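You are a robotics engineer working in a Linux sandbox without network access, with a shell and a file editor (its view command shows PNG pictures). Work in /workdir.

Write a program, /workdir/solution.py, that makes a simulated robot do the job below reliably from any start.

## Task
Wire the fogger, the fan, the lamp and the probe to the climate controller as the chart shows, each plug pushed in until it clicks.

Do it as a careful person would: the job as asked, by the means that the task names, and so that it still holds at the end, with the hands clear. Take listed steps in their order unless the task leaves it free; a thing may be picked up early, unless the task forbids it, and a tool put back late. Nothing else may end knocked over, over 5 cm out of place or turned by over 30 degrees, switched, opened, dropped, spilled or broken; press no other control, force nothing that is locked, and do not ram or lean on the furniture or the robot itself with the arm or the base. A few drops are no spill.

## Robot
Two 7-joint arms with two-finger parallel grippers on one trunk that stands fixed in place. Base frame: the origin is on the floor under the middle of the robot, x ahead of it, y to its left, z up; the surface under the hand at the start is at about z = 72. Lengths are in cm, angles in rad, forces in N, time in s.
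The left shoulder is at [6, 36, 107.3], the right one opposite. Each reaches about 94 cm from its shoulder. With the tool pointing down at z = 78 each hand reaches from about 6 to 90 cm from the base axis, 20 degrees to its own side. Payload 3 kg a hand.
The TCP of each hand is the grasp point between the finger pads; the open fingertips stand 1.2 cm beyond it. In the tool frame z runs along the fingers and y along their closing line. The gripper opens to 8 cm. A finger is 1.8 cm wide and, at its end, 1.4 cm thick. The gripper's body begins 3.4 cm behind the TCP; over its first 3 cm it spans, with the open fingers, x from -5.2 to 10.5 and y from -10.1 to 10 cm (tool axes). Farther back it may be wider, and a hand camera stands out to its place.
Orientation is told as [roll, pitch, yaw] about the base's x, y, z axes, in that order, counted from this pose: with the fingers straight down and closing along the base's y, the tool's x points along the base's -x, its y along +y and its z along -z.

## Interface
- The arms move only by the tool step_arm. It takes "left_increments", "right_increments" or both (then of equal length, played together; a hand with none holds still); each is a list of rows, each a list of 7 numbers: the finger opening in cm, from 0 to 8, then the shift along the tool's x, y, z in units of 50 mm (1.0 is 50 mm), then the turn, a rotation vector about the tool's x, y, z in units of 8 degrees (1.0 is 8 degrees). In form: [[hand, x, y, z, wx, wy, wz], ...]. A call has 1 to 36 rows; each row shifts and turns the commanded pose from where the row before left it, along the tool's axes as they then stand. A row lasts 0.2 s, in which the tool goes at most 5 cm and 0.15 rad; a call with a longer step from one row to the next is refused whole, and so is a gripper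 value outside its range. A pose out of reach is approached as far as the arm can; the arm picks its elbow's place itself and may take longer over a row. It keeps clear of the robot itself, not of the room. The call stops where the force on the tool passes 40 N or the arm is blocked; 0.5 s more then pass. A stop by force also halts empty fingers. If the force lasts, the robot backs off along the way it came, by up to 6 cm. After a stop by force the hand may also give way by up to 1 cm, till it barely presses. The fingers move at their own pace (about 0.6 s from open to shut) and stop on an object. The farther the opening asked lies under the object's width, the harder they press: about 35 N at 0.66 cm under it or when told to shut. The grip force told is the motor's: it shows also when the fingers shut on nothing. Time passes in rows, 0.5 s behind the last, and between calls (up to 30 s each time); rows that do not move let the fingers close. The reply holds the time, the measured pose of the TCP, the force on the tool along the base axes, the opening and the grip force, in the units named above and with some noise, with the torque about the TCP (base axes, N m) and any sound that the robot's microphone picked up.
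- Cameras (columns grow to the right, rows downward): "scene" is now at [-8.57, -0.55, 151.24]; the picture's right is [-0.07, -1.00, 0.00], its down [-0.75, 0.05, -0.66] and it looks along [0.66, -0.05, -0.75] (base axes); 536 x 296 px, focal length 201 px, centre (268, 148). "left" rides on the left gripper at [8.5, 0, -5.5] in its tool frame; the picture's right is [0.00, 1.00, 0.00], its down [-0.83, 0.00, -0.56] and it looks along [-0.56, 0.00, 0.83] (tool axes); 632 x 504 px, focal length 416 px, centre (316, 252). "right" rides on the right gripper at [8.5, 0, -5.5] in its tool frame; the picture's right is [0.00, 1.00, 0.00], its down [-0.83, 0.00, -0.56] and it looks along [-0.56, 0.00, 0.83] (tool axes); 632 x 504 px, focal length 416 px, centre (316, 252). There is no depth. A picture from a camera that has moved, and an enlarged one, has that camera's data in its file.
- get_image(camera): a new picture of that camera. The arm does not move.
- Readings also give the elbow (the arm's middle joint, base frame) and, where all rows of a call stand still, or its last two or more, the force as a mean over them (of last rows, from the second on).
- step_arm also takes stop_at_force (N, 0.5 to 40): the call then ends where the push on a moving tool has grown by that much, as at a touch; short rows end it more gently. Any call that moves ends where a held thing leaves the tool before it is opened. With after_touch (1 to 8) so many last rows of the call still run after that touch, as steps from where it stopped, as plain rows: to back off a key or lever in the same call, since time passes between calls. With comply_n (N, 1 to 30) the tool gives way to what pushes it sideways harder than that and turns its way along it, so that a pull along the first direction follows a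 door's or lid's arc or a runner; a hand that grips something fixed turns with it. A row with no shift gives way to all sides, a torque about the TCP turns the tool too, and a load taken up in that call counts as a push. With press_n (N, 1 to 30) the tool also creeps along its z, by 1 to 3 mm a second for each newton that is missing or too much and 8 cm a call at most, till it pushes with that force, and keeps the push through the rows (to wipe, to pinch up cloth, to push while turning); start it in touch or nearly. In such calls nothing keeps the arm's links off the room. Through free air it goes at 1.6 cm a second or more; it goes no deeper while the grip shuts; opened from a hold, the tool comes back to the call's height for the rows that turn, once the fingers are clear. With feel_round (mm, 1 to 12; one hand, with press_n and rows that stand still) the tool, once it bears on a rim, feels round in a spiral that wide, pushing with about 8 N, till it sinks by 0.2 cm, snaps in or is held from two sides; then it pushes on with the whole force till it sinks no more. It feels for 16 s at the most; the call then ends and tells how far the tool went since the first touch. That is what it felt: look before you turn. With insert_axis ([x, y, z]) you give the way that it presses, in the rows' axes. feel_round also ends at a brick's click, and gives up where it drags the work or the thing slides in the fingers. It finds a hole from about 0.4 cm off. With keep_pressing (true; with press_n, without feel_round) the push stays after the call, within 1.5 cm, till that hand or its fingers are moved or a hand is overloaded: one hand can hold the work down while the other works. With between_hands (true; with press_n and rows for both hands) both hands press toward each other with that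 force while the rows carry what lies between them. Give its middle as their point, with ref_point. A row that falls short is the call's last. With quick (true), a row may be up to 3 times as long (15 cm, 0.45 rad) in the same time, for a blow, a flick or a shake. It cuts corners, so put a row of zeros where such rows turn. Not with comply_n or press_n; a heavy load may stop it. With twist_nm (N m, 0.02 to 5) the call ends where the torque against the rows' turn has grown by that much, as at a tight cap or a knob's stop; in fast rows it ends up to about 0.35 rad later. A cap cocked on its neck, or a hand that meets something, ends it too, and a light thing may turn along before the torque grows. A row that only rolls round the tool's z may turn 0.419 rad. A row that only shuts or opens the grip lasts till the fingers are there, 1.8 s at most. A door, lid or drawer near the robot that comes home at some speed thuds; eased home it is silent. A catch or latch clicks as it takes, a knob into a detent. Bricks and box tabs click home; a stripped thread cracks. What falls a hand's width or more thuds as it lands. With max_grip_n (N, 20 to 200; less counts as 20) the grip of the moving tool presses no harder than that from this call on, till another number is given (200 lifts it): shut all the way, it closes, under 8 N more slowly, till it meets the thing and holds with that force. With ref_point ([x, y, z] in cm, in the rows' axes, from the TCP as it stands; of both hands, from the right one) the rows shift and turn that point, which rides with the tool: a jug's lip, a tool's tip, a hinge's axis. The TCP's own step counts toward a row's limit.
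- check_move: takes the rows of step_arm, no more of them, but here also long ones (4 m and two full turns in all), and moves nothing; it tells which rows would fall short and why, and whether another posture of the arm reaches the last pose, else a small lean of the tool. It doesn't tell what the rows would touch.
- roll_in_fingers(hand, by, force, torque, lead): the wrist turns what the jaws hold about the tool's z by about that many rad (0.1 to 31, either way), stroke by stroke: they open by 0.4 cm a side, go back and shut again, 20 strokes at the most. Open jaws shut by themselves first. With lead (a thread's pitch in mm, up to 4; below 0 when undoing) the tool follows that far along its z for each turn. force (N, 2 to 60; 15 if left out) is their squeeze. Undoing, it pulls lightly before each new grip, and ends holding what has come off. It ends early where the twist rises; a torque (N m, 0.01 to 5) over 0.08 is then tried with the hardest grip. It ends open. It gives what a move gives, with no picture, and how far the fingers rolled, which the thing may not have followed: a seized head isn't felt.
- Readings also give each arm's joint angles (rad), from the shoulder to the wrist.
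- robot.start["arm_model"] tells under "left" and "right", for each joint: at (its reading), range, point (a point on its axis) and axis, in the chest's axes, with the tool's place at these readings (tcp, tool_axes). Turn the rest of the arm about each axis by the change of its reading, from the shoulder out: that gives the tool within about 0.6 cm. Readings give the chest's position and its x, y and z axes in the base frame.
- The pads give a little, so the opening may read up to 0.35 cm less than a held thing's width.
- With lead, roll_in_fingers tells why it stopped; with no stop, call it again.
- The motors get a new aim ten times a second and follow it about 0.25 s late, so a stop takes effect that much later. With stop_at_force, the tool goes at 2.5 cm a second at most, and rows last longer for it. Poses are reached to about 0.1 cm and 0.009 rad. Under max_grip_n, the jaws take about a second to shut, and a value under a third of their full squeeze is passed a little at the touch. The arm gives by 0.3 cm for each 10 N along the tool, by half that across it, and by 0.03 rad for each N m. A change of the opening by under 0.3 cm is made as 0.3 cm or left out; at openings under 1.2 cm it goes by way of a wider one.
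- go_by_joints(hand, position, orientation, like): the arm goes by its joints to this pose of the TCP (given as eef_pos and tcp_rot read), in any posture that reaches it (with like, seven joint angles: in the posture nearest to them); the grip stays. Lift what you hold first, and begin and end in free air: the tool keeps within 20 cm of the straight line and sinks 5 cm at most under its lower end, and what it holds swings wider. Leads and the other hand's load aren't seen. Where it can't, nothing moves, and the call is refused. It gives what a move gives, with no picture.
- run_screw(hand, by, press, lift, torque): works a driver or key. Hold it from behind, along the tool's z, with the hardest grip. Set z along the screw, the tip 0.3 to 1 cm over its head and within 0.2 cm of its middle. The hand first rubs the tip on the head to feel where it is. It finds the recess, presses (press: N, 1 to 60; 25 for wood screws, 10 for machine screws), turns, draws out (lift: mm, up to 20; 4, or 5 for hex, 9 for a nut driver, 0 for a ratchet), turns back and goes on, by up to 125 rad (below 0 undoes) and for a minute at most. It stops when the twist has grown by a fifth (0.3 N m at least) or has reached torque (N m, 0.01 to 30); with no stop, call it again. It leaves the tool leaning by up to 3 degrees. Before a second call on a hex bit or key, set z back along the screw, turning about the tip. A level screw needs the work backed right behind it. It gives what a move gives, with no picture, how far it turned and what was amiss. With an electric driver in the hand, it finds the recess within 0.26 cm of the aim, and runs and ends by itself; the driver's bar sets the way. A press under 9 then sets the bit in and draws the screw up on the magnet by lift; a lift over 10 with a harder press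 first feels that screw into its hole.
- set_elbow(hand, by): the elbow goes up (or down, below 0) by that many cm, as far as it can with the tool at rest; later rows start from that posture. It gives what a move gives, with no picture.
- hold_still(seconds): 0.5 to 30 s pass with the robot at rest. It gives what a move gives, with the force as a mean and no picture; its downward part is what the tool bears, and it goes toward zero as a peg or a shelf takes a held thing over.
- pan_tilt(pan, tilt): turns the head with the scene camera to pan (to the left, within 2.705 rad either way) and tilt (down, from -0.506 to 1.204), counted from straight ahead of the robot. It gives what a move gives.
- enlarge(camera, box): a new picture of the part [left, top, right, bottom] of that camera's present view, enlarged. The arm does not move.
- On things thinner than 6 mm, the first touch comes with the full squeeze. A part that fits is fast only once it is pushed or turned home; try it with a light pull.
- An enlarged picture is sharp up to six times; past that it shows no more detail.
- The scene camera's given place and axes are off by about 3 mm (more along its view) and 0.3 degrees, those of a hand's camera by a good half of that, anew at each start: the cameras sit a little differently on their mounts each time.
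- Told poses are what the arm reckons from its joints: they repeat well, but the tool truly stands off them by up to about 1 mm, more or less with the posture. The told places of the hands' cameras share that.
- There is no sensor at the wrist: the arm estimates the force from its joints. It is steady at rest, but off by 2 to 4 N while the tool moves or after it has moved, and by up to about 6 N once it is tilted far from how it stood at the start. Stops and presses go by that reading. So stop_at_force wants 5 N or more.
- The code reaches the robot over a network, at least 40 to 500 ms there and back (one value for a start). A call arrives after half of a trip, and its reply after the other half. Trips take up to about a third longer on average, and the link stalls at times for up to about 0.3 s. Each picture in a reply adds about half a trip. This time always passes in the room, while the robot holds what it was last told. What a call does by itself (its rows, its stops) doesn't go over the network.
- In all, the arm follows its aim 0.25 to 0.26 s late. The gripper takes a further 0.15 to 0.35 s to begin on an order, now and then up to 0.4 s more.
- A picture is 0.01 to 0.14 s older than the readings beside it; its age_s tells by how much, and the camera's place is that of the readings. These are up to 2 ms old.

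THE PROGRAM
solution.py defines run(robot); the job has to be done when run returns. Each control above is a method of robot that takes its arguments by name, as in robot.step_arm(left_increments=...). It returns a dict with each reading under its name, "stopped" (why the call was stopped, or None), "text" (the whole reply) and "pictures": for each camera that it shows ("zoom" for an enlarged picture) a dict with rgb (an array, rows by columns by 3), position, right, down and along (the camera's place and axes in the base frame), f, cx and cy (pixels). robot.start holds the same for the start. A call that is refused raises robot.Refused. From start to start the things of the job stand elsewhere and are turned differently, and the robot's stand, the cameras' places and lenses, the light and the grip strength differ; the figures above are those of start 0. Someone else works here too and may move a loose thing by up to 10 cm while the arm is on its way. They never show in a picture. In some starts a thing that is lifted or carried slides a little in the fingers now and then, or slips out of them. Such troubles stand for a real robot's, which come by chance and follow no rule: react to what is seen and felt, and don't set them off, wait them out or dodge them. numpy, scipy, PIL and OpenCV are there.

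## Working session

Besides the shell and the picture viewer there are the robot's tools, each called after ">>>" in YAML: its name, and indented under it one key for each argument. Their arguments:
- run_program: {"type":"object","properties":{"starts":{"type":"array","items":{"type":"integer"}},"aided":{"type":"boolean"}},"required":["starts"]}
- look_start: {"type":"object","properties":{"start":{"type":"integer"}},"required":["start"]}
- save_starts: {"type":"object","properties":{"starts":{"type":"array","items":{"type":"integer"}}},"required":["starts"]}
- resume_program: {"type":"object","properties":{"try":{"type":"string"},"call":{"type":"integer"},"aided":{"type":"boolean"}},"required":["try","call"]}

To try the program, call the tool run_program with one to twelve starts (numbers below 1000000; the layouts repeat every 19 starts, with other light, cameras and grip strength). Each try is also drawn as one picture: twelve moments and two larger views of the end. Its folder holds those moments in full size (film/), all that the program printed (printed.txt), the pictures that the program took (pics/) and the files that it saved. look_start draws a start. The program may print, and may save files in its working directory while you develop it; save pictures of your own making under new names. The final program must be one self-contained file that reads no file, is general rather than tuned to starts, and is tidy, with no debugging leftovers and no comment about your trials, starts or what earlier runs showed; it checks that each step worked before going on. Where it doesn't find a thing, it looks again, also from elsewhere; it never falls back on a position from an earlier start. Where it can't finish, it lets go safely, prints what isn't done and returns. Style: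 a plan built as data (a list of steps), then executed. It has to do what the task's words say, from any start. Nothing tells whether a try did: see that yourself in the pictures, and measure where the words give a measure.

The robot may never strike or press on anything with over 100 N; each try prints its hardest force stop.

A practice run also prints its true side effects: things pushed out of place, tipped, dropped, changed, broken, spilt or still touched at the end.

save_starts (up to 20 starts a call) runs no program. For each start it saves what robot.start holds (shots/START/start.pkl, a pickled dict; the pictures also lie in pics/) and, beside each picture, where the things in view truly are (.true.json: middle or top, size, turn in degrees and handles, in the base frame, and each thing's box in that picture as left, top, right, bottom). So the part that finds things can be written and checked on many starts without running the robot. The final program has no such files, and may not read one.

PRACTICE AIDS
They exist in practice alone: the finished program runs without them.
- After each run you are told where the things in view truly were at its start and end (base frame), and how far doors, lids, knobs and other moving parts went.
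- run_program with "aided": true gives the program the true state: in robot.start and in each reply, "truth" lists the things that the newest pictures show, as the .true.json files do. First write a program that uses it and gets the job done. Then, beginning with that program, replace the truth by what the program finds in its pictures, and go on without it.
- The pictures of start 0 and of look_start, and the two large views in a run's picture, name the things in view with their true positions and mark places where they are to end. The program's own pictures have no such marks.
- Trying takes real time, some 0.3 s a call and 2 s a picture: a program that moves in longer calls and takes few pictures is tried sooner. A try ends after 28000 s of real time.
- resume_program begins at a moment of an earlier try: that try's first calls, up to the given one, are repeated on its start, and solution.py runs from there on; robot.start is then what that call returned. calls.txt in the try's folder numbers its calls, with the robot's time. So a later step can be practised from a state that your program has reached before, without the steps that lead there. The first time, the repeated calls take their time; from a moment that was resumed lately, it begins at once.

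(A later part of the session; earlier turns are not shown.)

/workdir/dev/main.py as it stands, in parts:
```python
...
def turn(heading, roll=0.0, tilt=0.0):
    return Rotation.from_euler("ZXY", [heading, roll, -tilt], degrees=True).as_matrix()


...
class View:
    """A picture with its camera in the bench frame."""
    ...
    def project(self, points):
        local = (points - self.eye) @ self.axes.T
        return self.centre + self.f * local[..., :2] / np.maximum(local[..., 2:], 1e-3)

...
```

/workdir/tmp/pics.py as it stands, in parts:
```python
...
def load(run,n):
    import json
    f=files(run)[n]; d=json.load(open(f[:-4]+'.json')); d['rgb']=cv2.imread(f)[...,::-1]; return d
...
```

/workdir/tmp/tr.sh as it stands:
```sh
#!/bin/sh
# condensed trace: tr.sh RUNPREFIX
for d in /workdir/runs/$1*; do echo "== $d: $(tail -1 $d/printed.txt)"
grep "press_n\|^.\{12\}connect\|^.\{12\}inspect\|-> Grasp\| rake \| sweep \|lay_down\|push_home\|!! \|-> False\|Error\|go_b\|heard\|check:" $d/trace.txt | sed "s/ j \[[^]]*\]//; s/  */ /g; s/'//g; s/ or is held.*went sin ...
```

```bash
cd /workdir; sed -n 860,1315p dev/main.py
```

```text
                self.rig.move(other, PARKED[other], step=4.0)
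        self.rig.openings[hand] = 8.0
        self.rig.move(hand, shifted(LOOKOUT[hand], shift), step=4.0)
        return self.rig.look(hand)

    def survey(self, hand, shift=(0, 0, 0)):
        view = self.overlook(hand, shift)
        plugs = [plug for colour in view.masks for plug in lying_plugs(view, colour)
                 if not any(end.colour == colour and np.linalg.norm(
                     view.at_height(view.project(end.home.middle), HALF_WIDTH) - plug.middle) < 2.5
                            for end in self.seated)]
        self.table = Table(plugs, Table.cords_in(view), self.seated)
        return view

    def on_table(self, end):
        """The clearest plug of the end's colour, with a leaning to its hand's side."""
        return max((plug for plug in self.table.plugs if plug.colour == end.colour),
                   key=lambda plug: plug.quality + 0.012 * SIDE[end.hand] * plug.middle[1], default=None)

    def locate(self, end):
        """The plug, lying on the table or hanging in its socket."""
        side, found = SIDE[end.hand], []
        for x, y, z in ((0, 0, 0), (6, -6, -8), (-5, 12, 0), (-10, -6, 0), (7, 6, -10), (0, -12, 4)):
            view = self.survey(end.hand, (x, side * y, z))
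            plug = plug_at_socket(view, end) or self.on_table(end)
            if plug:
                found.append((plug, self.table))
                if plug.quality > 0.55:
                    break
        if not found:
            raise Setback(f"{end} is not to be seen")
        plug, self.table = max(found, key=lambda pair: pair[0].quality)
        return plug

    def measure_held(self, hand, view):
        """Renew the pose of the held plug in the tool's axes, and return the plug as it is seen."""
        rig = self.rig
        if rig.width(hand) < 0.9:
            raise Setback("the plug has slipped out")
        pose = rig.pose(hand)
        guess = self.held[hand].carried(pose[:3], tool_axes(pose))
        plug = held_plug(rig.look_at(hand, view, guess.middle, 2.7), guess)
        if plug.quality < 0.4:
            raise Setback("the plug is not to be seen in the fingers")
        self.held[hand] = plug.relative(pose[:3], tool_axes(pose))
        return plug

    def is_home(self, end, view):
        """Whether the plug sits against its socket's face."""
        plug = plug_at_socket(self.rig.look_at(end.hand, view, end.home.middle, 3.5), end)
        return plug is not None and plug.middle[0] > end.home.middle[0] - 0.55

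    # -- moving

    def way_to(self, hand, goal):
        """Waypoints of the lowest way to a pose that is clear of the devices and within reach."""
        rig, start = self.rig, self.rig.pose(hand)
        opening = rig.width(hand) if self.held[hand] else rig.openings[hand]
        routes = [[goal]]
        for rise, back in ((0, 4), (0, 8), (6, 0), (6, 6), (14, 0), (20, 0)):
            z = max(start[2], goal[2], min(start[2], goal[2]) + rise)
            routes.append([np.r_[min(pose[0], max(start[0], goal[0]) - back), pose[1], z, pose[3:]]
                           for pose in (start, goal)] + [goal])
        for route in routes:
            poses = rig.route(hand, route, 0.8, 3.0)[1:]
            clear = all(self.table.admits(pose, opening, self.table.fixed) for pose in poses)
            if clear and rig.can_reach(hand, *route):
                return route
        raise Setback(f"there is no clear way for the {hand} hand")

    def travel(self, hand, goal):
        self.rig.move(hand, *self.way_to(hand, goal))

    def carry(self, end, goal):
        """Take the held plug to a pose; if a cord holds it back, return the way it came."""
        rig, hand = self.rig, end.hand
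        route = self.way_to(hand, goal)
        poses = [rig.pose(hand), *rig.route(hand, route, 2.0)]
        if rig.move(hand, *route, step=1.8, touch=SNAG_FORCE):
            passed = np.abs(np.array(poses) - rig.pose(hand)).sum(1).argmin()
            rig.move(hand, *poses[max(passed - 1, 0)::-1], step=2.1)
            end.snagged = True
            raise Setback(f"a cord holds back {end}")

    def withdraw(self, hand):
        """Take the empty hand up to its lookout and the arm back to its first posture."""
        rig = self.rig
        pose = rig.pose(hand)
        if pose[2] < 9:
            rig.move(hand, shifted(pose, UP * (9 - pose[2])), step=1.5)
        self.travel(hand, LOOKOUT[hand])
        self.unwind(hand)

    def unwind(self, hand):
        if abs(self.rig.joints(hand)[2] - self.postures[hand][2]) > 0.3:
            self.rig.go_by_joints(hand, LOOKOUT[hand], self.postures[hand])

    def recover(self, hand):
        """Lay down whatever the hand holds and clear it, as far as each step can be done."""
        for step in (self.check_hold, self.back_off, self.lower, self.release,
                     self.disengage, self.withdraw, self.escape):
            try:
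                step(hand)
            except Setback as setback:
                print("While recovering:", setback)

    def check_hold(self, hand):
        if self.held[hand]:
            self.rig.grip(hand, 0.0)
            if self.rig.width(hand) < 0.9:
                self.release(hand)

    def back_off(self, hand):
        pose = self.rig.pose(hand)
        if self.held[hand] and abs(pose[3]) < 25 and pose[0] > -9 and pose[2] > 3.5:
            self.rig.move(hand, shifted(pose, [-9 - pose[0], 0, 0]), step=1.0, touch=SNAG_FORCE)

    def lower(self, hand):
        pose = self.rig.pose(hand)
        if self.held[hand]:
            low = np.r_[pose[:2], tip_depth(pose[5]) + 0.3, pose[3], 0, pose[5]]
            if self.table.admits(low, self.rig.width(hand) + 1.2, self.table.fixed):
                self.rig.move(hand, low, step=1.0, touch=6)

    def release(self, hand):
        if self.held[hand]:
            self.held[hand] = None
            self.rig.grip(hand, min(8.0, max(self.rig.width(hand), 1.4) + 1.2))

    def disengage(self, hand):
        """Rise from the table gently, opening wider wherever something hangs on the fingers."""
        rig = self.rig
        for _ in range(4):
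            pose = rig.pose(hand)
            if pose[2] > 13 or not rig.move(hand, shifted(pose, UP * (14 - pose[2])), step=1.0, touch=7):
                return
            rig.move(hand, shifted(rig.pose(hand), -UP), step=1.0, touch=7)
            rig.grip(hand, min(8.0, rig.width(hand) + 2))

    def escape(self, hand):
        """Where no planned way led to the lookout, go straight up and then by the joints."""
        rig, pose = self.rig, self.rig.pose(hand)
        if not rig.is_at(hand, LOOKOUT[hand]):
            if pose[2] < 22:
                rig.move(hand, np.r_[min(pose[0], -12), pose[1], 22, pose[3:]], step=1.5)
            rig.go_by_joints(hand, LOOKOUT[hand], self.postures[hand])

    def rolls(self, hand, point):
        """Rolls that keep the wrist off its stop and the elbow in, for a hand that faces the row."""
        side = SIDE[hand]
        out = side * self.rig.in_base(point)[1]
        return side * np.array((0, 8) if out < 22 else (15, 8, 0) if out < 43 else (0, -8, 8, -15))

    # -- handling plugs

    def hover(self, end, plug, grasp):
        """Go over a lying plug; returns the view from there and the plug as it shows in it."""
        self.rig.openings[end.hand] = grasp.opening
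        self.travel(end.hand, shifted(grasp.pose, UP * 7))
        view = self.rig.look(end.hand)
        for seen in lying_plugs(view, end.colour):
            if np.linalg.norm(seen.middle - plug.middle) < 2.5:
                return view, seen
        if likeness(view, end.colour, plug.middle, plug.axes) > 0.45:
            return view, plug
        raise Setback(f"{end} is no longer where it was")

    def pick(self, end, plug, seen, grasp):
        """Take a lying plug, with a grasp planned for it and fitted to how it is now seen, and lift it."""
        rig, hand = self.rig, end.hand
        end.tried.append(grasp.pose)
        pose = shifted(grasp.pose, (seen.middle - plug.middle) * [1, 1, 0])
        pose[3] += np.clip(wrap(seen.heading - plug.heading), -5, 5) * grasp.straight
        if rig.move(hand, shifted(pose, UP * 3), pose, step=0.5, touch=6) and rig.pose(hand)[2] > pose[2] + 0.5:
            end.snagged = True
            raise Setback(f"the fingers met something beside {end}")
        pose = rig.pose(hand)
        self.held[hand] = seen.relative(pose[:3], tool_axes(pose))
        rig.grip(hand, 0.0)
        if rig.width(hand) < 1.6:
            along = np.sign(seen.axes[:, 0] @ ahead(pose[3])) * ahead(pose[3])
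            middle = pose[:3] * [1, 1, 0] + along * ((seen.middle - pose[:3]) @ along) + UP * seen.middle[2]
            aligned = Plug(end.colour, middle, turn(np.degrees(np.arctan2(along[1], along[0]))))
            self.held[hand] = aligned.relative(pose[:3], tool_axes(pose))
        if not 1.0 < rig.width(hand) < 4.3:
            raise Setback(f"the fingers missed {end}")
        if (grasp.straight and rig.width(hand) > 1.6) or rig.move(hand, shifted(pose, UP * 4.5), touch=SNAG_FORCE):
            end.snagged = True
            raise Setback(f"a cord is caught with {end}")
        view = rig.look(hand)
        if lead_across(view, self.measure_held(hand, view), -1.1, 0.45) and end.sweeps_left:
            end.snagged, end.sweeps_left = True, end.sweeps_left - 1
            raise Setback(f"a cord runs over {end} between the fingers")

    def fit_to_plug_in(self, hand):
        """Whether the plug sits squarely in the fingers and stands out far enough."""
        plug = self.held[hand].carried(np.zeros(3), turn(0, 0, PLUGGING_TILT) @ FLIP)
        skew, _, tilt = angles(plug.axes)
        return (self.rig.width(hand) < 1.55 and abs(skew) < 7 and abs(tilt) < 8
                and 1.85 < plug.along(HALF_LENGTH)[0] < 3.4 and plug.middle[2] > -1.75)

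    def tether(self, end):
        """The point that the lead's other end is fixed to and how far the plug may go from it."""
        others = [other for other in self.ends if other.colour == end.colour and other is not end]
        if not others:
            return PROBE_OUTLET, PROBE_TETHER
        if others[0].seated:
            y = SOCKET_Y[others[0].socket]
            return np.array([-4.0, y]), abs(y - SOCKET_Y[end.socket]) + 6
        return None

    def lay_down(self, end, plug):
        """Lay the held plug in the open, in line with its cord, and let go."""
        rig, hand, side, tether = self.rig, end.hand, SIDE[end.hand], self.tether(end)
        pose = rig.pose(hand)
        held = self.held[hand].carried(np.zeros(3), tool_axes(pose))
        opening = min(8.0, rig.width(hand) + 1.3)
        rest = Table([other for other in self.table.plugs if other is not plug], None, self.seated)
        for spot, bend in product(free_places(self.table, plug, hand, tether)[:200], (0, 20, 40)):
            x, y = spot - tether[0] if tether else (0, side)
            swing = wrap(np.degrees(np.arctan2(y, x)) - side * bend - held.heading)
            heading = side * np.clip(100 + wrap(side * (pose[3] + swing) - 100), 20, 165 if pose[5] > 25 else 210)
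            laid = held.carried(np.zeros(3), turn(heading - pose[3]))
            goal = np.r_[spot - laid.middle[:2], max(HALF_WIDTH - laid.middle[2], tip_depth(pose[5]) + 0.1),
                         heading, 0, pose[5]]
            regrasps = [tips_at(spot + [1.2, 0], laid.heading + skew, PLUGGING_TILT, 0.12) for skew in (-10, 0, 10)]
            if rest.admits(goal, opening) and all(rest.admits(regrasp, 2.5, rest.fixed) for regrasp in regrasps) \
                    and rig.can_reach(hand, shifted(goal, UP * 4), goal):
                break
        else:
            raise Setback(f"there is no room to lay down {end}")
        self.carry(end, shifted(goal, UP * 4))
        rig.move(hand, shifted(goal, UP * 1.2), step=1.0)
        rig.move(hand, goal, step=0.5, touch=6)
        self.held[hand] = None
        rig.grip(hand, opening)
        self.withdraw(hand)

    def rake(self, end, plug):
        """Draw a plug away from the faces with shut fingertips.  False if no stroke is to be had."""
        rig, hand = self.rig, end.hand
        strokes = rakes(self.table, plug, lambda point: self.rolls(hand, point)[0])
        for pose, pull in sorted(strokes, key=lambda stroke: end.tries_at(stroke[0]))[:12]:
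            above, drawn = shifted(pose, UP * 3), shifted(pose, [-pull, 0, 0])
            if rig.can_reach(hand, shifted(above, [-4, 0, 3]), above, pose, drawn):
                break
        else:
            return False
        end.rakes_done += 1
        end.tried.append(pose.copy())
        rig.openings[hand] = 0.0
        self.travel(hand, shifted(above, [-2, 0, 0]))
        rig.move(hand, above, step=0.5, touch=6)
        pose[0] = min(pose[0], rig.pose(hand)[0])
        rig.move(hand, pose, step=0.5, touch=5)
        pose = rig.pose(hand)
        rig.move(hand, shifted(pose, [-pull, 0, 0]), step=0.5, touch=SNAG_FORCE)
        self.withdraw(hand)
        return True

    def sweep(self, end, plug, colour):
        """Push another lead's cord off the plug.  False if no stroke is to be had."""
        rig, hand = self.rig, end.hand
        plugged = any(other.colour == colour for other in self.seated)
        for start, stop in sweeps(self.table, plug, colour, hand, inward=plugged)[:12]:
            if rig.can_reach(hand, shifted(start, UP * 7), start, stop):
                end.snagged, end.sweeps_left = False, end.sweeps_left - 1
                rig.openings[hand] = 0.0
                self.travel(hand, shifted(start, UP * 7))
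                rig.move(hand, start, step=0.5, touch=5)
                rig.move(hand, np.r_[stop[:2], rig.pose(hand)[2], stop[3:]], step=0.5, touch=7)
                self.withdraw(hand)
                return True
        return False

    def best_grasp(self, end, plug):
        options = grasps(self.table, plug, end.hand)
        for grasp in sorted(options, key=lambda option: option.cost + 2.5 * end.tries_at(option.pose))[:10]:
            if self.rig.can_reach(end.hand, shifted(grasp.pose, UP * 7), grasp.pose):
                return grasp
        return None

    def get_hold(self, end, plug):
        """Take the plug, or else make it easier to take.  True if it is held."""
        for _ in range(3):
            grasp = self.best_grasp(end, plug)
            awkward = grasp is None or end.tries_at(grasp.pose) > 1 or (grasp.skew > 50 and end.rakes_done < 2)
            if awkward and self.rake(end, plug):
                return False
            if grasp is None:
                raise Setback(f"{end} cannot be got at")
            view, seen = self.hover(end, plug, grasp)
            across = lead_across(view, seen, SLEEVE_END, 1.5 if end.snagged else 0.45)
            if across and end.sweeps_left and self.sweep(end, seen, across):
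                return False
            if np.linalg.norm(seen.middle - plug.middle) < 0.8 and abs(wrap(seen.heading - plug.heading)) < 15:
                self.pick(end, plug, seen, grasp)
                return True
            plug.middle, plug.axes = seen.middle, seen.axes
            self.table = Table(self.table.plugs, self.table.cords, self.seated)
        raise Setback(f"it is not clear how {end} lies")

    def in_the_way(self, end, plug):
        """Whether the leads that go in before this plug would cover it or bar the hand from it."""
        earlier = self.ends[:self.ends.index(end)]
        for colour in {other.colour for other in earlier if not other.seated} - {end.colour}:
            ys = [SOCKET_Y[other.socket] for other in earlier if other.colour == colour]
            if plug.middle[0] > -14.5 and min(ys) - 4 < plug.middle[1] < max(ys) + 4:
                return True
        later = Table([plug], self.table.cords, earlier)
        return not any(grasp.cost < 7 for grasp in grasps(later, plug, end.hand))

    def make_room(self, hand):
        """Move the plugs that lie close to the devices into the open, the outermost first."""
        tries = {end: 4 for end in self.ends if end.hand == hand and not end.seated}
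        for _ in range(14):
            if any(tries.values()):
                self.attempt(hand, self.move_next_out, hand, tries)

    def move_next_out(self, hand, tries):
        self.survey(hand)
        lying = [(end, self.on_table(end)) for end in tries if tries[end]]
        lying = [(end, plug) for end, plug in lying if plug and self.in_the_way(end, plug)]
        if not lying:
            return tries.clear()
        end, plug = min(lying, key=lambda pair: pair[1].middle[0])
        tries[end] -= 1
        if self.get_hold(end, plug):
            self.lay_down(end, plug)

    def plugging_pose(self, end, gap, roll):
        """The hand's pose that puts the held pin in line with the socket, its tip a gap before it."""
        held = self.held[end.hand]
        skew, _, tilt = angles(turn(0, 0, PLUGGING_TILT) @ FLIP @ held.axes)
        pose = np.array([0, 0, 0, -skew, roll, PLUGGING_TILT + np.clip(NOSE_UP - tilt, -3, 6)])
        return shifted(pose, end.mouth - [gap, 0, 0] - tool_axes(pose) @ held.tip)

    def choose_roll(self, end):
        """The pin is round, so the hand may roll about it."""
        for roll in self.rolls(end.hand, end.mouth):
            stand, near, home = (self.plugging_pose(end, gap, roll) for gap in (4.0, 0.5, -1.5))
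            if self.rig.can_reach(end.hand, shifted(stand, UP * 2), near, home):
                return roll
        raise Setback(f"the {end.socket} socket is out of reach")

    def plug_in(self, end, plug):
        """Carry the held plug to its socket and push it in till it clicks."""
        rig, hand = self.rig, end.hand
        roll = self.choose_roll(end)
        for spiral in (3, 6):
            stand = shifted(self.plugging_pose(end, 4.0, roll), UP * 2)
            self.carry(end, stand)
            view = rig.look(hand)
            ring, quality = fit_ring(rig.look_at(hand, view, end.mouth, 1.8), end.mouth)
            if quality > 0.5 and np.linalg.norm(ring - [0, SOCKET_Y[end.socket], SOCKET_Z]) < 1.5:
                end.mouth = ring
            self.measure_held(hand, view)
            if not self.fit_to_plug_in(hand):
                break
            near = self.plugging_pose(end, 0.45, roll)
            rig.move(hand, shifted(near, [-1, 0, 0]), near, step=1.0)
            rig.settle(hand, near)
            if rig.feel_in(hand, 25, spiral) or (rig.pose(hand)[0] > near[0] + 0.65 and self.work_in(end, near)):
                end.clicked = True
                return self.let_go(end)
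            rig.move(hand, shifted(rig.pose(hand), [-3, 0, 0]), step=0.7)
        self.lay_down(end, plug)

    def work_in(self, end, pose, swing=5.5):
        """Free a pin that binds in its socket by rocking it about the pose under a firm push."""
        click = any(self.rig.rock_in(end.hand, 30, end.mouth, pose[3] + heading * swing, pose[5] + tilt * swing)
                    for heading, tilt in ((0, 0), (0, 1), (0, -1), (0.55, 0), (-0.55, 0)))
        self.rig.ease(end.hand)
        return click

    def let_go(self, end):
        """Leave a plug that is pushed in, and see that it stays."""
        rig, hand = self.rig, end.hand
        self.held[hand], end.seated = None, True
        rig.grip(hand, 2.6)
        pose = rig.pose(hand)
        rig.move(hand, shifted(pose, [-1, 0, 2.5]), shifted(pose, [-4.5, 0, 7]), step=1.3)
        end.seated = self.is_home(end, rig.look(hand)) and end.clicked
        self.withdraw(hand)

    def push_home(self, end, plug):
        """Take a plug that hangs in its socket and push it the rest of the way."""
        rig, hand = self.rig, end.hand
        pose = tips_at(plug.along(-0.75), 0, PLUGGING_TILT, plug.middle[2] - HALF_WIDTH + 0.12)
        roll = turn(0, self.rolls(hand, end.mouth)[0])
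        pose = np.r_[plug.middle + roll @ (pose[:3] - plug.middle), angles(roll @ turn(*pose[3:]))]
        rig.openings[hand] = 2.8
        self.travel(hand, shifted(pose, [-3, 0, 6]))
        rig.move(hand, shifted(pose, [-0.5, 0, 2]), step=1.0)
        rig.move(hand, pose, step=0.5, touch=6)
        self.held[hand] = plug.relative(pose[:3], tool_axes(pose))
        rig.grip(hand, 0.0)
        if rig.width(hand) < 1.0:
            raise Setback(f"the fingers missed {end}")
        end.clicked = self.work_in(end, pose, swing=1.5 if end.clicked else 5.5) or end.clicked
        if end.clicked:
            pose = rig.pose(hand)
            end.mouth[0] = min(end.mouth[0], self.held[hand].carried(pose[:3], tool_axes(pose)).along(HALF_LENGTH)[0])
        self.let_go(end)

    def connect(self, end):
        for _ in range(12):
            if not end.seated:
                self.attempt(end.hand, self.try_connecting, end)

    def try_connecting(self, end):
        plug = self.locate(end)
        if plug.middle[2] > SOCKET_Z / 2:
            return self.push_home(end, plug)
        end.clicked = False
        if self.get_hold(end, plug):
            (self.plug_in if self.fit_to_plug_in(end.hand) else self.lay_down)(end, plug)

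    def inspect(self):
        """Look at every plug once more and put back any that has come out."""
        for rounds_left in (2, 1, 0):
            for hand in SIDE:
                self.attempt(hand, self.check_sockets, hand)
            if len(self.seated) == len(self.ends) or not rounds_left:
                return
            for end in self.ends:
                self.connect(end)

    def check_sockets(self, hand):
        unseen = [end for end in self.seated if end.hand == hand]
        for x, y, z in ((8, 0, -8), (5, -3, -5), (4, 3, -14)):
            if unseen:
                y += np.mean([end.mouth[1] for end in unseen]) - LOOKOUT[hand][1]
                view = self.overlook(hand, (x, y, z))
                unseen = [end for end in unseen if not self.is_home(end, view)]
        for end in unseen:
            end.seated = False

    def attempt(self, hand, action, *arguments):
        try:
            action(*arguments)
        except Setback as setback:
            print("Trying again:", setback)
            self.recover(hand)


def run(robot):
    job = Job(robot)
    try:
        for step, *arguments in job.plan():
            step(*arguments)
    except Setback as setback:
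        print("Giving up:", setback)
    for end in job.ends:
        if not end.seated:
            print(f"Not done: {end} is not plugged in.")
```

```bash
cd /workdir; sh tmp/tr.sh 019_start3013 150 | head -150; python3 tmp/pics.py 019_start3013 49 119 195 255 278 398 476
```

```text
== /workdir/runs/019_start3013: sim 920 s, real 2521 s, 595 calls
 30 33.5 -> Grasp([-6.59 8.59 1.6 41.15 0 45] open 4.8 straight False cost 7.4)
 38 45.4 lay_down green/left Plug(green [-6.46 8.33 0.7] [86.15 0 -0] q0.73)
 50 62.0 -> Grasp([-4.04 5.19 1.6 21.57 0 45] open 6.4 straight False cost 8.3)
 50 62.0 rake yellow/left Plug(yellow [-3.84 5.26 0.7] [86.57 0 -0] q0.98)
 62 80.4 -> Grasp([-7.4 5.23 1.6 37.91 0 45] open 5.6 straight False cost 7.7)
 62 80.4 rake yellow/left Plug(yellow [-7.23 5.36 0.7] [92.91 0 0] q0.97)
 74 98.8 -> Grasp([-10.95 3.82 1.98 87.98 0 45] open 3.2 straight True cost 2.5)
 82 110.6 lay_down yellow/left Plug(yellow [-11.11 4.76 0.7] [102.98 0 -0] q0.94)
 97 130.9 -> Grasp([-8.02 -52.61 1.6 -57.17 0 45] open 4.0 straight False cost 6.3)
 105 142.4 lay_down yellow/right Plug(yellow [-7.91 -52.79 0.7] [-92.17 0 0] q0.85)
 116 159.0 connect blue/left
 120 163.0 -> Grasp([-15.16 9.71 1.98 100.79 0 45] open 2.5 straight True cost 1.5)
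 123 166.6 sweep blue/left Plug(blue [-15.47 10.67 0.7] [100.33 0 0] q0.96) red
 132 182.2 . go_b l 0 {hand: left} [-16.99 -1.96 35.99 89.91 0.24 33.92] F [0.3, 1.1, -1.2] w 0.0 el 121 
 135 183.5 -> Grasp([-15.13 9.69 1.98 99.87 0 45] open 2.5 straight True cost 1.5)
 151 207.8 . step l 10 {25, fr: 3} [-2.27 2.31 5.5 -0.53 0.82 41.2] F [-1.6, 1.3, -3.4] w 1.31 el 122: [0.79, -0.02, 0.19] heard: snap
 157 216.0 connect blue/right
 161 220.1 -> Grasp([-14.15 -45.75 1.6 -95.58 0 45] open 2.5 straight True cost 0.0)
 179 244.8 . step r 10 {25, fr: 3} [-2.42 -39.78 4.76 -0.8 -15.04 44.47] F [3.1, -0.5, 1.2] w 1.33 el 59: [0.7, 0.03, 0.1] heard: snap
 192 260.8 connect red/left
 196 264.8 -> Grasp([-8.89 18.21 1.6 63.77 0 45] open 2.5 straight True cost 0.0)
 213 298.3 . step l 10 {25, fr: 3} [-2.31 -7.61 4.95 -0.94 0.08 44.63] F [-0.4, 0.4, -0.3] w 1.33 el 117: [0.71, -0.02, 0.07] heard: snap
 219 306.4 connect red/right
 223 309.7 -> Grasp([-25.43 -47.92 1.6 -97.87 0 45] open 2.5 straight True cost 0.0)
 242 340.9 . step r 10 {25, fr: 3} [-2.44 -64.02 4.82 0.28 0.08 44] F [0.6, -1.6, 0.9] w 1.33 el 26: [0.63, -0.01, 0.09] heard: snap
 252 355.8 . go_b r 0 {hand: right} [-16.99 -43.01 36 -89.88 0 34.21] F [-0.2, 0.8, -1.8] w 2.62 el 55 
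 256 358.8 -> Grasp([-13.48 -12.94 1.94 211.71 0 20] open 3.2 straight False cost 7.1)
 265 373.2 lay_down green/left Plug(green [-13.48 -12.94 0.7] [-133.29 0 -0] q0.84)
 269 381.2 !! a cord holds back the green plug for the PROBE socket
 279 398.4 -> Grasp([-13.76 -12.41 1.98 41.03 0 45] open 2.5 straight False cost 7.5)
 282 402.1 sweep green/left Plug(green [-14.01 -11.98 0.98] [-146.4 0 -0] q0.59) yellow
 293 416.5 -> Grasp([-13.24 -10.54 1.94 210.12 0 20] open 3.2 straight False cost 7.1)
 297 423.2 sweep green/left Plug(green [-13.24 -10.18 1.03] [-142.39 0 -0] q0.53) red
 307 442.1 . go_b l 0 {hand: left} [-16.97 -1.98 36.04 90.16 0.1 33.92] F [0.2, 0.4, -1.7] w 0.0 el 121 
 310 443.5 -> Grasp([-13.27 -10.74 1.94 214.75 0 20] open 2.5 straight False cost 6.1)
 319 458.4 lay_down green/left Plug(green [-13.27 -10.74 0.7] [-145.25 0 0] q0.86)
 323 465.2 !! a cord holds back the green plug for the PROBE socket
 331 482.8 . go_b l 0 {hand: left} [-16.96 -1.98 35.98 89.75 0 33.98] F [-1.1, -0.6, -0.7] w 2.58 el 121 
 336 489.3 connect yellow/left
 340 494.6 -> Grasp([-24.26 -5.36 1.6 154.45 0 45] open 2.5 straight True cost 0.0)
 357 522.3 . step l 10 {25, fr: 3} [-2.31 -2.63 4.99 -0.21 0 44.4] F [-4.9, 0.2, -2.8] w 1.33 el 117: [0.62, 0.03, 0.09] heard: snap
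 363 530.5 connect yellow/right
 367 535.1 -> Grasp([-18.06 -44.23 1.6 -124.67 0 45] open 2.5 straight True cost 0.0)
 386 563.4 . step r 10 {25, fr: 3} [-2.41 -51.85 4.87 1.28 -15.39 44.25] F [0.0, 0.5, -1.6] w 1.33 el 50: [0.78, 0.06, 0.13] heard: snap
 395 574.6 . go_b r 0 {hand: right} [-17.03 -42.96 35.98 -90 0 34.09] F [-1.0, -0.2, -2.7] w 2.62 el 55 
 395 574.6 connect green/left
 399 578.5 -> Grasp([-12.77 -8.39 1.94 182.37 0 20] open 2.5 straight False cost 6.1)
 403 585.1 sweep green/left Plug(green [-12.79 -8.43 0.99] [-175.91 0 -0] q0.66) yellow
 415 606.3 -> Grasp([-11.85 -8.69 1.94 193.73 0 20] open 2.5 straight False cost 6.1)
 424 620.6 lay_down green/left Plug(green [-11.85 -8.69 0.7] [-166.27 0 -0] q0.87)
 428 627.7 !! a cord holds back the green plug for the PROBE socket
 438 644.6 -> Grasp([-11.55 -9.28 1.94 205.85 0 20] open 2.5 straight False cost 6.1)
 442 651.2 sweep green/left Plug(green [-11.27 -9.11 0.7] [-152.96 0 -0] q0.70) red
 455 673.8 -> Grasp([-10.89 -9.77 1.94 214.16 0 20] open 2.5 straight False cost 6.1)
 464 688.6 lay_down green/left Plug(green [-10.89 -9.77 0.7] [-145.84 0 -0] q0.89)
 477 704.4 -> Grasp([-14.29 -10.21 1.98 140.28 0 45] open 2.5 straight True cost 1.5)
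 494 745.8 . step l 10 {25, fr: 3} [-3.17 7 4.12 -0.73 0.56 46.01] F [-8.2, 1.8, 1.1] w 1.39 el 116 went since the first touch: [0.03, -0.36, 0.03]
 495 747.2 . step l 4 {30} [-3.12 7 4.17 -0.71 0.08 45.38] F [-29.0, 2.8, 7.9] w 1.39 el 116 
 496 749.7 . step l 9 {30} [-3.08 6.94 3.81 -1.1 0.25 52.03] F [-31.9, 2.9, 8.2] w 1.39 el 116 
 497 752.9 . step l 13 {30} [-1.41 6.89 4.43 -0.69 0.04 40.68] F [-19.5, -0.2, 5.9] w 1.39 el 116 
 498 755.4 . step l 9 {30} [-1.48 6.82 4.22 1.96 -0.12 46.3] F [-29.7, 1.4, 6.3] w 1.39 el 116 
 499 757.6 . step l 8 {30} [-1.48 6.91 4.17 -2.27 0.12 46.98] F [-30.2, -1.5, 7.5] w 1.39 el 116 
 500 758.6 -> False
 506 762.7 lay_down green/left Plug(green [-15.03 -9.59 0.7] [140.28 0 -0] q0.95)
 518 780.0 -> Grasp([-18.34 -4.44 1.89 89.89 0 45] open 2.5 straight True cost 0.0)
 534 821.0 . step l 10 {25, fr: 3} [-3.67 7.36 4.17 -1.16 0.76 45.5] F [-7.9, -2.0, 0.6] w 1.39 el 117 went since the first touch: [0.06, -0.05, -0.28
 542 844.4 . step l 10 {25, fr: 6} [-3.59 7.27 5.14 -0.17 0.44 45.49] F [-9.8, 2.4, 0.3] w 1.39 el 117 went since the first touch: [0.07, -0.11, 0.62]
 543 846.0 lay_down green/left Plug(green [-18.34 -3.47 1.06] [89.89 0 -0] q0.74)
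 556 864.3 -> Grasp([-18.58 -4.95 1.93 111.43 0 45] open 2.5 straight True cost 0.0)
 573 898.8 . step l 10 {25, fr: 3} [-3.16 7.38 5.34 -0.73 0.28 45.49] F [-4.0, -0.8, -1.7] w 1.33 el 118: [0.48, -0.02, 0.54]
 574 900.3 . step l 4 {30} [-3.15 7.38 5.33 -0.65 0.36 45.21] F [-29.6, 2.8, 3.9] w 1.33 el 118 
 575 902.7 . step l 9 {30} [-2.35 7.36 4.79 -0.28 0.5 51.28] F [-29.9, 3.6, 0.4] w 1.33 el 118 heard: snap
 583 913.2 inspect
```

View /workdir/tmp/a.png

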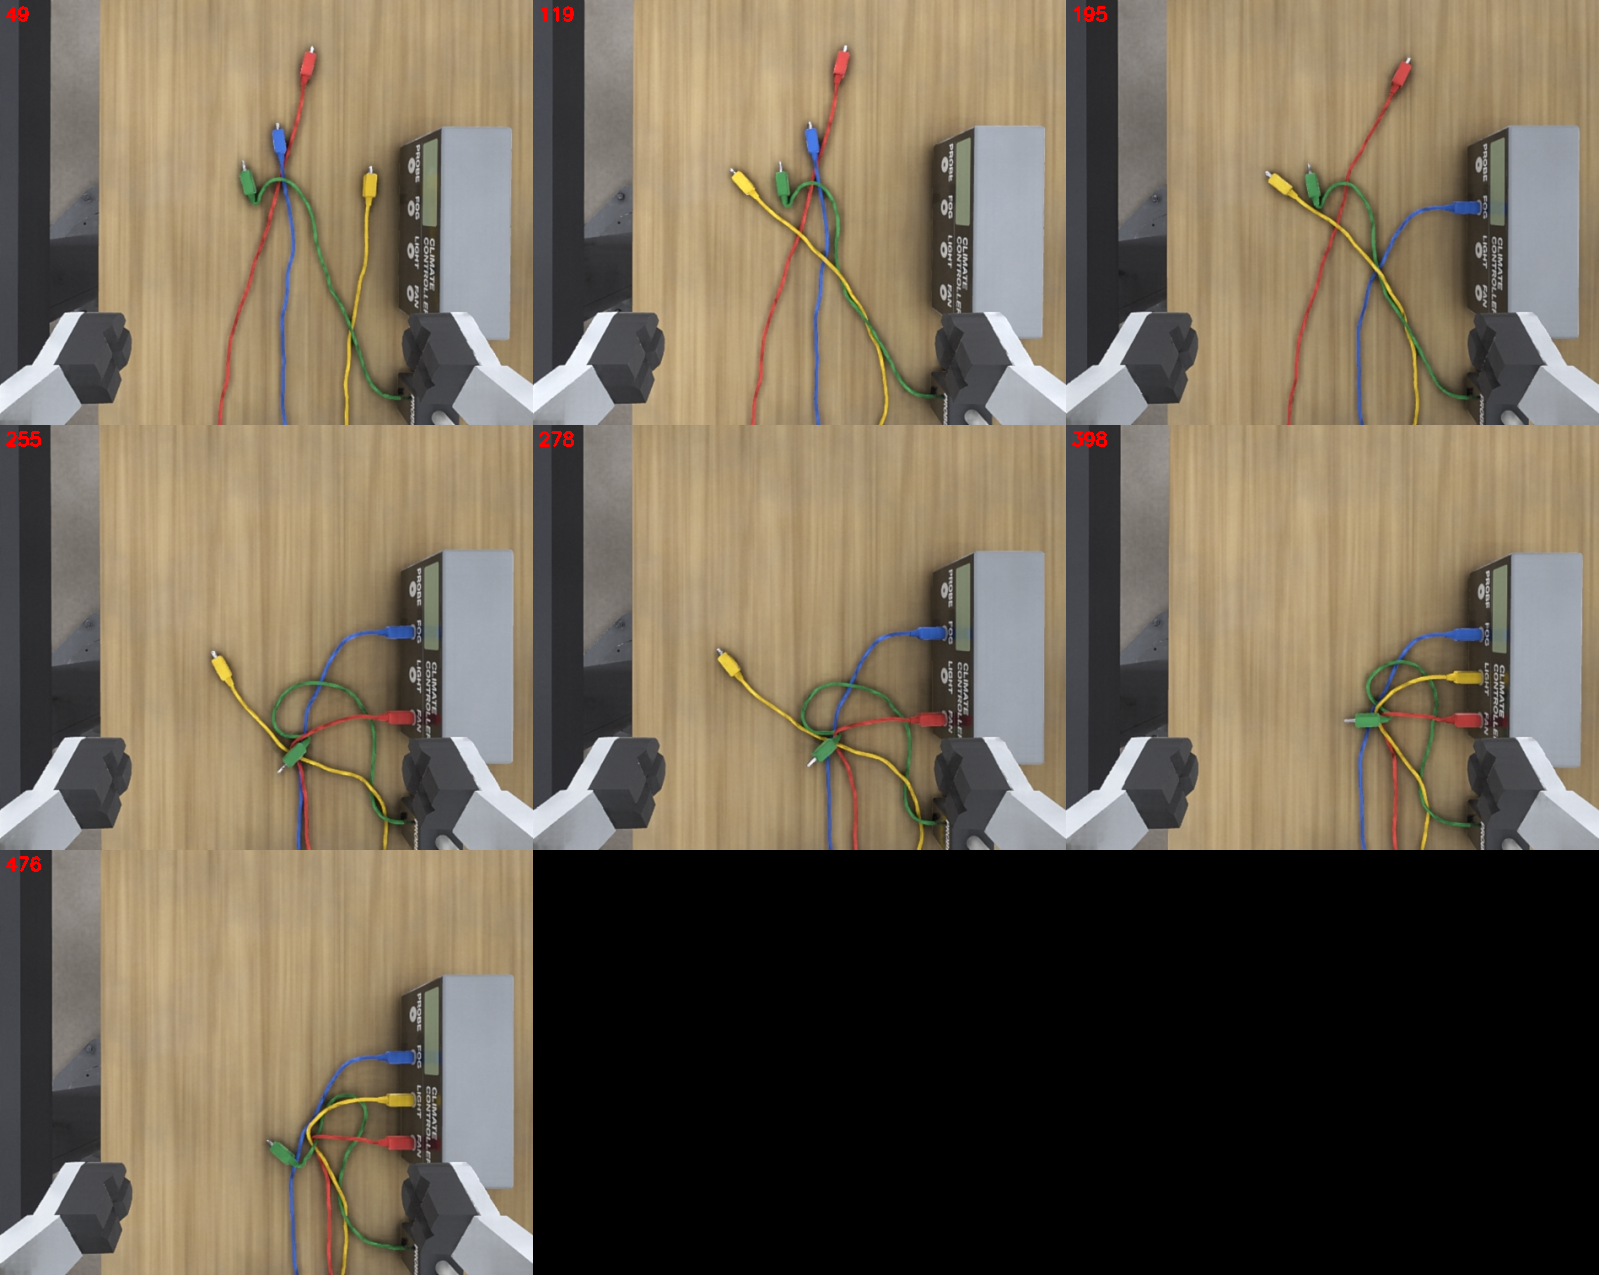

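```bash
cd /workdir; cat dev/wrap.py; cat tmp/pics.py; sed -n 1,40p tmp/t11.py; ls runs/019_start3013 | head; ls runs/019_start3013/pics | head -8
```

```text
# ---- development tracing
LIMIT = 1300
import time as _time, traceback as _tb
_out = open("trace.txt", "w", buffering=1)
_S = {"n": 0, "depth": 0, "truth": [], "t": 0.0, "t0": _time.time(), "job": None, "fmax": 0}
def _f(x):
    if isinstance(x, Plug):
        return f"Plug({x.colour} {_f(x.middle)} {_f(angles(x.axes))} q{x.quality:.2f})"
    if isinstance(x, End): return f"{x.colour}/{x.hand}"
    if isinstance(x, Grasp): return f"Grasp({_f(x.pose)} open {x.opening} straight {x.straight} cost {x.cost:.1f})"
    if isinstance(x, np.ndarray): return "[" + " ".join(f"{v:.2f}".rstrip("0").rstrip(".") for v in x.ravel()[:9]) + "]"
    if isinstance(x, float): return f"{x:.2f}"
    if isinstance(x, (list, tuple)): return "(" + ", ".join(_f(v) for v in x[:8]) + ")"
    if isinstance(x, (View, Table)): return type(x).__name__
    if isinstance(x, dict): return ""
    if callable(x): return getattr(x, "__name__", "fn")
    return str(x)
def _log(*a): print(f"{_S['n']:4d} {_S['t']:6.1f} " + "  " * _S["depth"] + " ".join(str(v) for v in a), file=_out)
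def _true(colour, near):
    rig = _S["job"].rig
    best = None
    for t in _S["truth"]:
        if t["name"] == colour + " plug":
            m = (np.array(t["centre"]) - rig.origin) @ rig.axes
            if best is None or np.linalg.norm(m - near) < np.linalg.norm(best[0] - near): best = (m, t)
    return "" if best is None else f"TRUE-est {_f(best[0] - near)} yaw {wrap(best[1]['yaw'] + 90)} tilt {best[1]['tilt']}"
_call = Rig.call
def _traced_call(self, name, **kw):
    _S["n"] += 1
    if _S["t"] > LIMIT: raise RuntimeError("time limit")
    r = _call(self, name, **kw)
    if "truth" in r and r.get("pictures"): _S["truth"] = r["truth"]
    _S["t"] = r.get("t", _S["t"])
    if "left_eef_pos" in r:
        h = kw.get("hand") or ("left" if "left_increments" in kw else "right")
        heard = [l for l in r["text"].splitlines() if l.startswith("heard")]
        went = [l[l.index("went since"):] for l in r["text"].splitlines() if "went since" in l]
        opts = {k: v for k, v in kw.items() if not k.endswith("increments") and k not in ("insert_axis", "ref_point", "position", "orientation", "like")}
        _log("  .", name[:4], h[0], len(kw.get(h + "_increments", [])), opts or "", _f(self.pose(h)), "F", r[h + "_force"], "w", r[h + "_gripper_width"],
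             "j", _f(np.round(r[h + "_joint angles"], 1)), f"el {self.elbow_room(h):.0f}", (r["stopped"] or "")[-70:], *went[:1], *heard)
    elif name == "check_move" and "every row is in reach" not in r["text"]:
        _log("  . check:", r["text"][:160].replace("\n", " | "))
    elif name in ("get_image", "enlarge"):
        _log("  .", name, kw)
    return r
Rig.call = _traced_call
def _trace(owner, name, after=None):
    fn = getattr(owner, name) if owner else globals()[name]
    def g(*a, **k):
        _log(name, *[_f(v) for v in (a[1:] if owner else a)])
        _S["depth"] += 1
        try:
            r = fn(*a, **k)
            if r is not None and name not in ("measure_held", "survey", "hover"): _log("->", _f(r))
            if after: after(r, *a)
            return r
        except Setback as e:
            _log("!!", e); raise
        finally:
            _S["depth"] -= 1
    g.__name__ = name
    setattr(owner, name, g) if owner else globals().__setitem__(name, g)
def _held(r, job, hand, *a):
    pose = job.rig.pose(hand); p = job.held[hand].carried(pose[:3], tool_axes(pose))
    _log("held", _f(p), "rel", _f(job.held[hand].carried(np.zeros(3), turn(0, 0, 45) @ FLIP)), _true(p.colour, p.middle))
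def _surv(r, job, *a):
    for p in job.table.plugs: _log(_f(p), _true(p.colour, p.middle))
def _bench(r, job): _log("bench", _f(job.rig.origin), _f(angles(job.rig.axes)), *[_f(m) for m in job.rig.mounts.values()])
_after = {"measure_held": _held, "survey": _surv, "find_bench": _bench, "calibrate": _bench}
for _n, _v in list(vars(Job).items()):
    if callable(_v) and not _n.startswith("_") and _n not in ("plan", "lookout", "on_table", "tether", "plugging_pose", "attempt", "travel", "way_to", "get_hold", "fit_to_plug_in", "in_the_way", "locate", "rolls", "overlook", "unwind", "withdraw"):
        _trace(Job, _n, _after.get(_n))
_trace(None, "lead_across"); _trace(None, "fit_ring"); _trace(None, "plug_at_socket")
DROP = 0
import random as _random
_carry = Job.carry
def _dropping_carry(self, end, goal):
    rng = _S.setdefault("rng", _random.Random(str(self.rig.robot.start["left_eef_pos"])))
    if abs(goal[3]) < 10 and rng.random() < DROP and _S.setdefault("drops", []).count(end) < 1:
        _S["drops"].append(end)
        share = rng.choice((0.5, 0.8, 1.0, 1.0, 1.2)); start = self.rig.pose(end.hand)
        _carry(self, end, start + (goal - start) * min(share, 1))
        if share > 1: self.rig.move(end.hand, shifted(goal, [3, 0, -2]), step=1.0)
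        _log("!! INJECTED DROP", share)
        self.rig.grip(end.hand, 2.4)
        raise Setback("the held thing left the tool (injected)")
    return _carry(self, end, goal)
Job.carry = _dropping_carry
_init = Job.__init__
def _init2(self, robot): _S["job"] = self; _init(self, robot)
Job.__init__ = _init2
_run = run
def run(robot):
    try:
        _run(robot)
    except Exception:
        _tb.print_exc(); _log(_tb.format_exc())
    print(f"sim {_S['t']:.0f} s, real {_time.time() - _S['t0']:.0f} s, {_S['n']} calls")
"""usage: pics.py RUN out cols  t1 t2 ... : montage of the pictures taken by the given call numbers (trace numbering)"""
import sys,glob,cv2,numpy as np,os
def files(run):
    calls=[l.split() for l in open(f'/workdir/runs/{run}/calls.txt')]
    nums=[int(c[0]) for c in calls if c[-1] in('get_image','enlarge')]
    F=sorted((f for f in glob.glob(f'/workdir/runs/{run}/pics/*.png') if not os.path.basename(f).startswith('000_')),key=lambda f:int(os.path.basename(f).split('_')[0]))
    return dict(zip(nums,F))
def load(run,n):
    import json
    f=files(run)[n]; d=json.load(open(f[:-4]+'.json')); d['rgb']=cv2.imread(f)[...,::-1]; return d
if __name__=='__main__':
    run=os.path.basename(glob.glob('/workdir/runs/'+sys.argv[1]+'*')[0]); F=files(run); ns=[int(a) for a in sys.argv[2:]]
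    n=1 if len(ns)==1 else 2 if len(ns)<=4 else 3 if len(ns)<=9 else 4; w=min(632,1600//n);h=w*504//632; out=[]
    for k in ns:
        k=min(F,key=lambda m:abs(m-k)); im=cv2.resize(cv2.imread(F[k]),(w,h),interpolation=cv2.INTER_AREA); cv2.putText(im,str(k),(5,20),0,0.6,(0,0,255),2); out.append(im)
    while len(out)%n: out.append(out[0]*0)
    cv2.imwrite('/workdir/tmp/a.png',np.vstack([np.hstack(out[i:i+n]) for i in range(0,len(out),n)]))
"""calibration + detector regression on stored pictures"""
import sys,glob,os,re,pickle,time
sys.path[:0]=['/workdir/dev','/workdir/tmp']
import numpy as np, cv2, main_v4 as O, main as M, pics
from multiprocessing import Pool
R=pickle.load(open('/workdir/tmp/ba.pkl','rb'))
def one(run):
    b,true_origin,obs=R[run]; origin=np.r_[b[:2],72]; axes=M.turn(b[2]); F=pics.files(run); S=[]; out=[]
    for hand in M.SIDE:
        Ob=[o for o in obs if o['hand']==hand]
        n0=min(o['n'] for o in Ob); n1=min(o['n'] for o in Ob if o['eye'][2]>42)
        close=sorted({o['n'] for o in Ob if o['eye'][2]<24 and o['axes'][1][0]<-0.9},key=lambda n:-max(o['eye'][2] for o in Ob if o['n']==n))
        for n in (n0,n1,close[0]):
            v=M.View(pics.load(run,n),origin,axes,np.zeros(6))
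            for y in M.SOCKET_Y.values():
                mouth=np.array([0.,y,4])
                if v.shows(v.project(mouth),25):
                    m,q=M.fit_ring(v,mouth)
                    if q>0.8: S.append((hand,v,y,m))
    t=time.time(); row,mounts=M.fit_mounts(S); t=time.time()-t
    o2=origin+axes@[row[0],row[1],0]; a2=axes@M.turn(row[2])
    out.append(f"{run} n={len(S)} err {np.round(o2-true_origin,2)[:2]} h {b[2]+row[2]:.2f} ({t:.1f}s)")
    tr=open(f'/workdir/runs/{run}/trace.txt').read().splitlines(); diffs=[]; Q=[]
    for i,l in enumerate(tr):
        if ' lead_across' in l and '-2.65' in l or (' Plug(' in l and l[12:].strip().startswith('Plug(')):
            diffs.append(int(l.split()[0]))
    bad=[]
    for n in sorted(set(diffs)):
        if n not in F or (run.endswith('3002') and n>420): continue
        hand=F[n].split('_')[-1][:-4]; p=pics.load(run,n)
        vo=O.View(p,origin,axes); vn=M.View(p,o2,a2,mounts[hand]); t=time.time()
        for c in vn.masks:
            A=O.lying_plugs(vo,c); B=M.lying_plugs(vn,c)
            seated=lambda p: p.middle[0]>-2.2 and abs(p.heading)<15
            for a in A:
                m=[x for x in B if np.linalg.norm(x.middle-a.middle)<1.5 and abs(M.wrap(x.heading-a.heading))<15]
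                if m: Q.append((a.quality,m[0].quality,m[0].middle[2]))
                elif not seated(a): bad.append((run,n,c,'lost',vo.project(a.middle),vo.project(a.tip),a.quality,vo.scale(a.middle)))
            for x in B:
                if not any(np.linalg.norm(x.middle-a.middle)<1.5 and abs(M.wrap(x.heading-a.heading))<15 for a in A):
calls.txt
film
film.png
pics
printed.txt
solution.py
trace.txt
000_left.json
000_left.png
000_right.json
000_right.png
000_scene.json
000_scene.png
002_left.json
002_left.png
```

```bash
cd /workdir; for d in runs/01[5-9]_start*; do s=${d##*start}; printf "%s L%s: " $(basename $d) $((s % 19)); sh tmp/tr.sh $(basename $d) 200 | grep -E "green|^==" | sed -E 's/.*sim ([0-9]+) s.*/\1s/; s/^ *[0-9]+ [0-9.]+ //; s/green\/left Plug\(green \[([^ ]+) ([^ ]+) [^]]+\] \[([^ ]+) .*/(\1,\2,\3)/; s/connect green\/left/C/; s/the green plug for the PROBE socket/G/' | tr '\n' ' ' | cut -c1-260; echo; done
```

```text
015_start10 L10: 408s C lay_down (-2.51,14.53,82.61) 

015_start12 L12: 436s C lay_down (-4.88,14.53,81.49) 

015_start13 L13: 451s C lay_down (-4.73,14.47,94.7) 

015_start5 L5: 506s C lay_down (-6.74,16.56,94.78) 

015_start7 L7: 388s C lay_down (-4.26,16.36,94.53) 

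015_start9 L9: 494s !! the fingers met something beside G rake (-6.78,9.6,69.18) C lay_down (-9.92,9.55,63.4) 

016_start1000 L12: 349s C lay_down (-4.76,14.06,82.35) 

016_start1001 L13: 387s C lay_down (-4.81,14.68,95.36) 

016_start20 L1: 401s C lay_down (-3.07,18.32,93.68) 

016_start22 L3: 391s rake (-3.13,13.56,82.73) C lay_down (-6.55,13.94,93.54) 

016_start27 L8: 584s C lay_down (-1.98,19.25,83.15) 

016_start34 L15: 582s C lay_down (-4.39,14.39,87.55) 

016_start35 L16: 654s C lay_down (-3.52,15.29,91.62) 

016_start37 L18: 512s rake (1.03,15.51,95.62) C lay_down (-3.62,16.24,106.68) 

017_start2001 L6: 698s C lay_down (-1.89,18.27,89.27) 

017_start2002 L7: 592s C lay_down (-4,16.62,94.96) 

017_start2003 L8: 523s C lay_down (-2.23,19.36,83.04) 

017_start2004 L9: 847s rake (-6.71,9.81,68.81) lay_down (-9.37,9.56,73.91) sweep blue/left Plug(blue [-6.82 6.31 0.7] [100.95 0 0] q0.78) green C 

018_start3002 L0: 2001s rake (-0.96,7.18,85.61) lay_down (-3.15,6.03,63.87) lay_down (-10.16,5.99,90.47) C !! G is no longer where it was !! G is no longer where it was !! G is no longer where it was !! G is no longer where it was !! G is no longer where it was !! G is not to b

018_start3003 L1: 387s C lay_down (-3.15,18.3,94.4) 

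018_start3004 L2: 573s C lay_down (-2.74,14.55,90.62) 

018_start3005 L3: 335s C lay_down (-3.25,13.86,82.38) 

018_start3006 L4: 467s lay_down (-6.39,8.2,83.56) C lay_down (-11.84,10.14,93.39) 

018_start3007 L5: 442s C lay_down (-6.2,16.58,93.09) 

018_start3008 L6: 506s C lay_down (-1.75,17.99,90.56) 

018_start3009 L7: 347s C lay_down (-4.22,16.73,95.19) 

018_start3010 L8: 488s C lay_down (-2.28,19.21,82.04) 

018_start3011 L9: 488s rake (-6.43,9.45,69.21) rake (-6.41,9.47,68.86) lay_down (-6.42,9.49,67.87) C 

019_start3002 L0: 500s rake (-0.97,6.9,86.1) lay_down (-3.99,5.86,69.57) C 

019_start3012 L10: 510s rake (-1.96,14.66,82.67) C lay_down (-5.16,14.98,90.08) 

019_start3013 L11: 920s lay_down (-6.46,8.33,86.15) lay_down (-13.48,-12.94,-133.29) !! a cord holds back G sweep (-14.01,-11.98,-146.4) sweep (-13.24,-10.18,-142.39) lay_down (-13.27,-10.74,-145.25) !! a cord holds back G C sweep (-12.79,-8.43,-175.91) lay_down (-11.85,-8.69,-1

019_start3014 L12: 438s C lay_down (-4.95,14.29,82.91) 
```

```bash
cd /workdir; cat > tmp/t13.py <<'EOF'
"""first left survey of each layout: top-down map, green cord length"""
import sys,glob,os,re,pickle
sys.path[:0]=['/workdir/dev','/workdir/tmp']
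import numpy as np, cv2, main as M, pics
def bench(run):
    tr=open(f'/workdir/runs/{run}/trace.txt').read().splitlines()
    b=[l for l in tr if ' bench ' in l][-1]
    g=[np.array(x.split(),float) for x in re.findall(r'\[([^\]]*)\]',b)]
    mounts={'left':g[2],'right':g[3]} if len(g)>3 else {'left':np.zeros(6),'right':np.zeros(6)}
    return tr,g[0],M.turn(g[1][0]),mounts
def surveys(run,hand):
    tr,o,a,m=bench(run); out=[]
    for i,l in enumerate(tr):
        if re.search(r' survey '+hand,l):
            k=next(x for x in tr[i:] if 'get_image' in x); out.append(int(k.split()[0]))
    return out,o,a,m
def view(run,hand,k=0):
    ns,o,a,m=surveys(run,hand); return M.View(pics.load(run,ns[k]),o,a,m[hand])
def top(v,ys,s=6):
    X,Y=np.meshgrid(np.arange(8,-36,-1/s),np.arange(ys[1],ys[0],-1/s),indexing='ij')
    p=v.project(np.dstack([X,Y,0*X+0.3])).astype(np.float32)
    return cv2.remap(v.rgb.astype(np.uint8),p,None,cv2.INTER_LINEAR)[...,::-1].copy()
def layouts():
    L={}
    for d in sorted(glob.glob('/workdir/runs/01[3-9]_start*')):
        r=os.path.basename(d); L[int(r.split('start')[1])%19]=r
    return dict(sorted(L.items()))
if __name__=='__main__':
    ims=[]
    for k,r in layouts().items():
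        v=view(r,'left'); im=top(v,(-24,28)); cv2.putText(im,str(k),(5,20),0,0.7,(0,0,255),2); ims.append(im)
    while len(ims)%5: ims.append(ims[0]*0)
    cv2.imwrite('/workdir/tmp/a.png',np.vstack([np.hstack(ims[i:i+5]) for i in range(0,len(ims),5)])); print(layouts().keys())
EOF
python3 tmp/t13.py
```

```text
dict_keys([0, 1, 2, 3, 4, 5, 6, 7, 8, 9, 10, 11, 12, 13, 14, 15, 16, 18])
```

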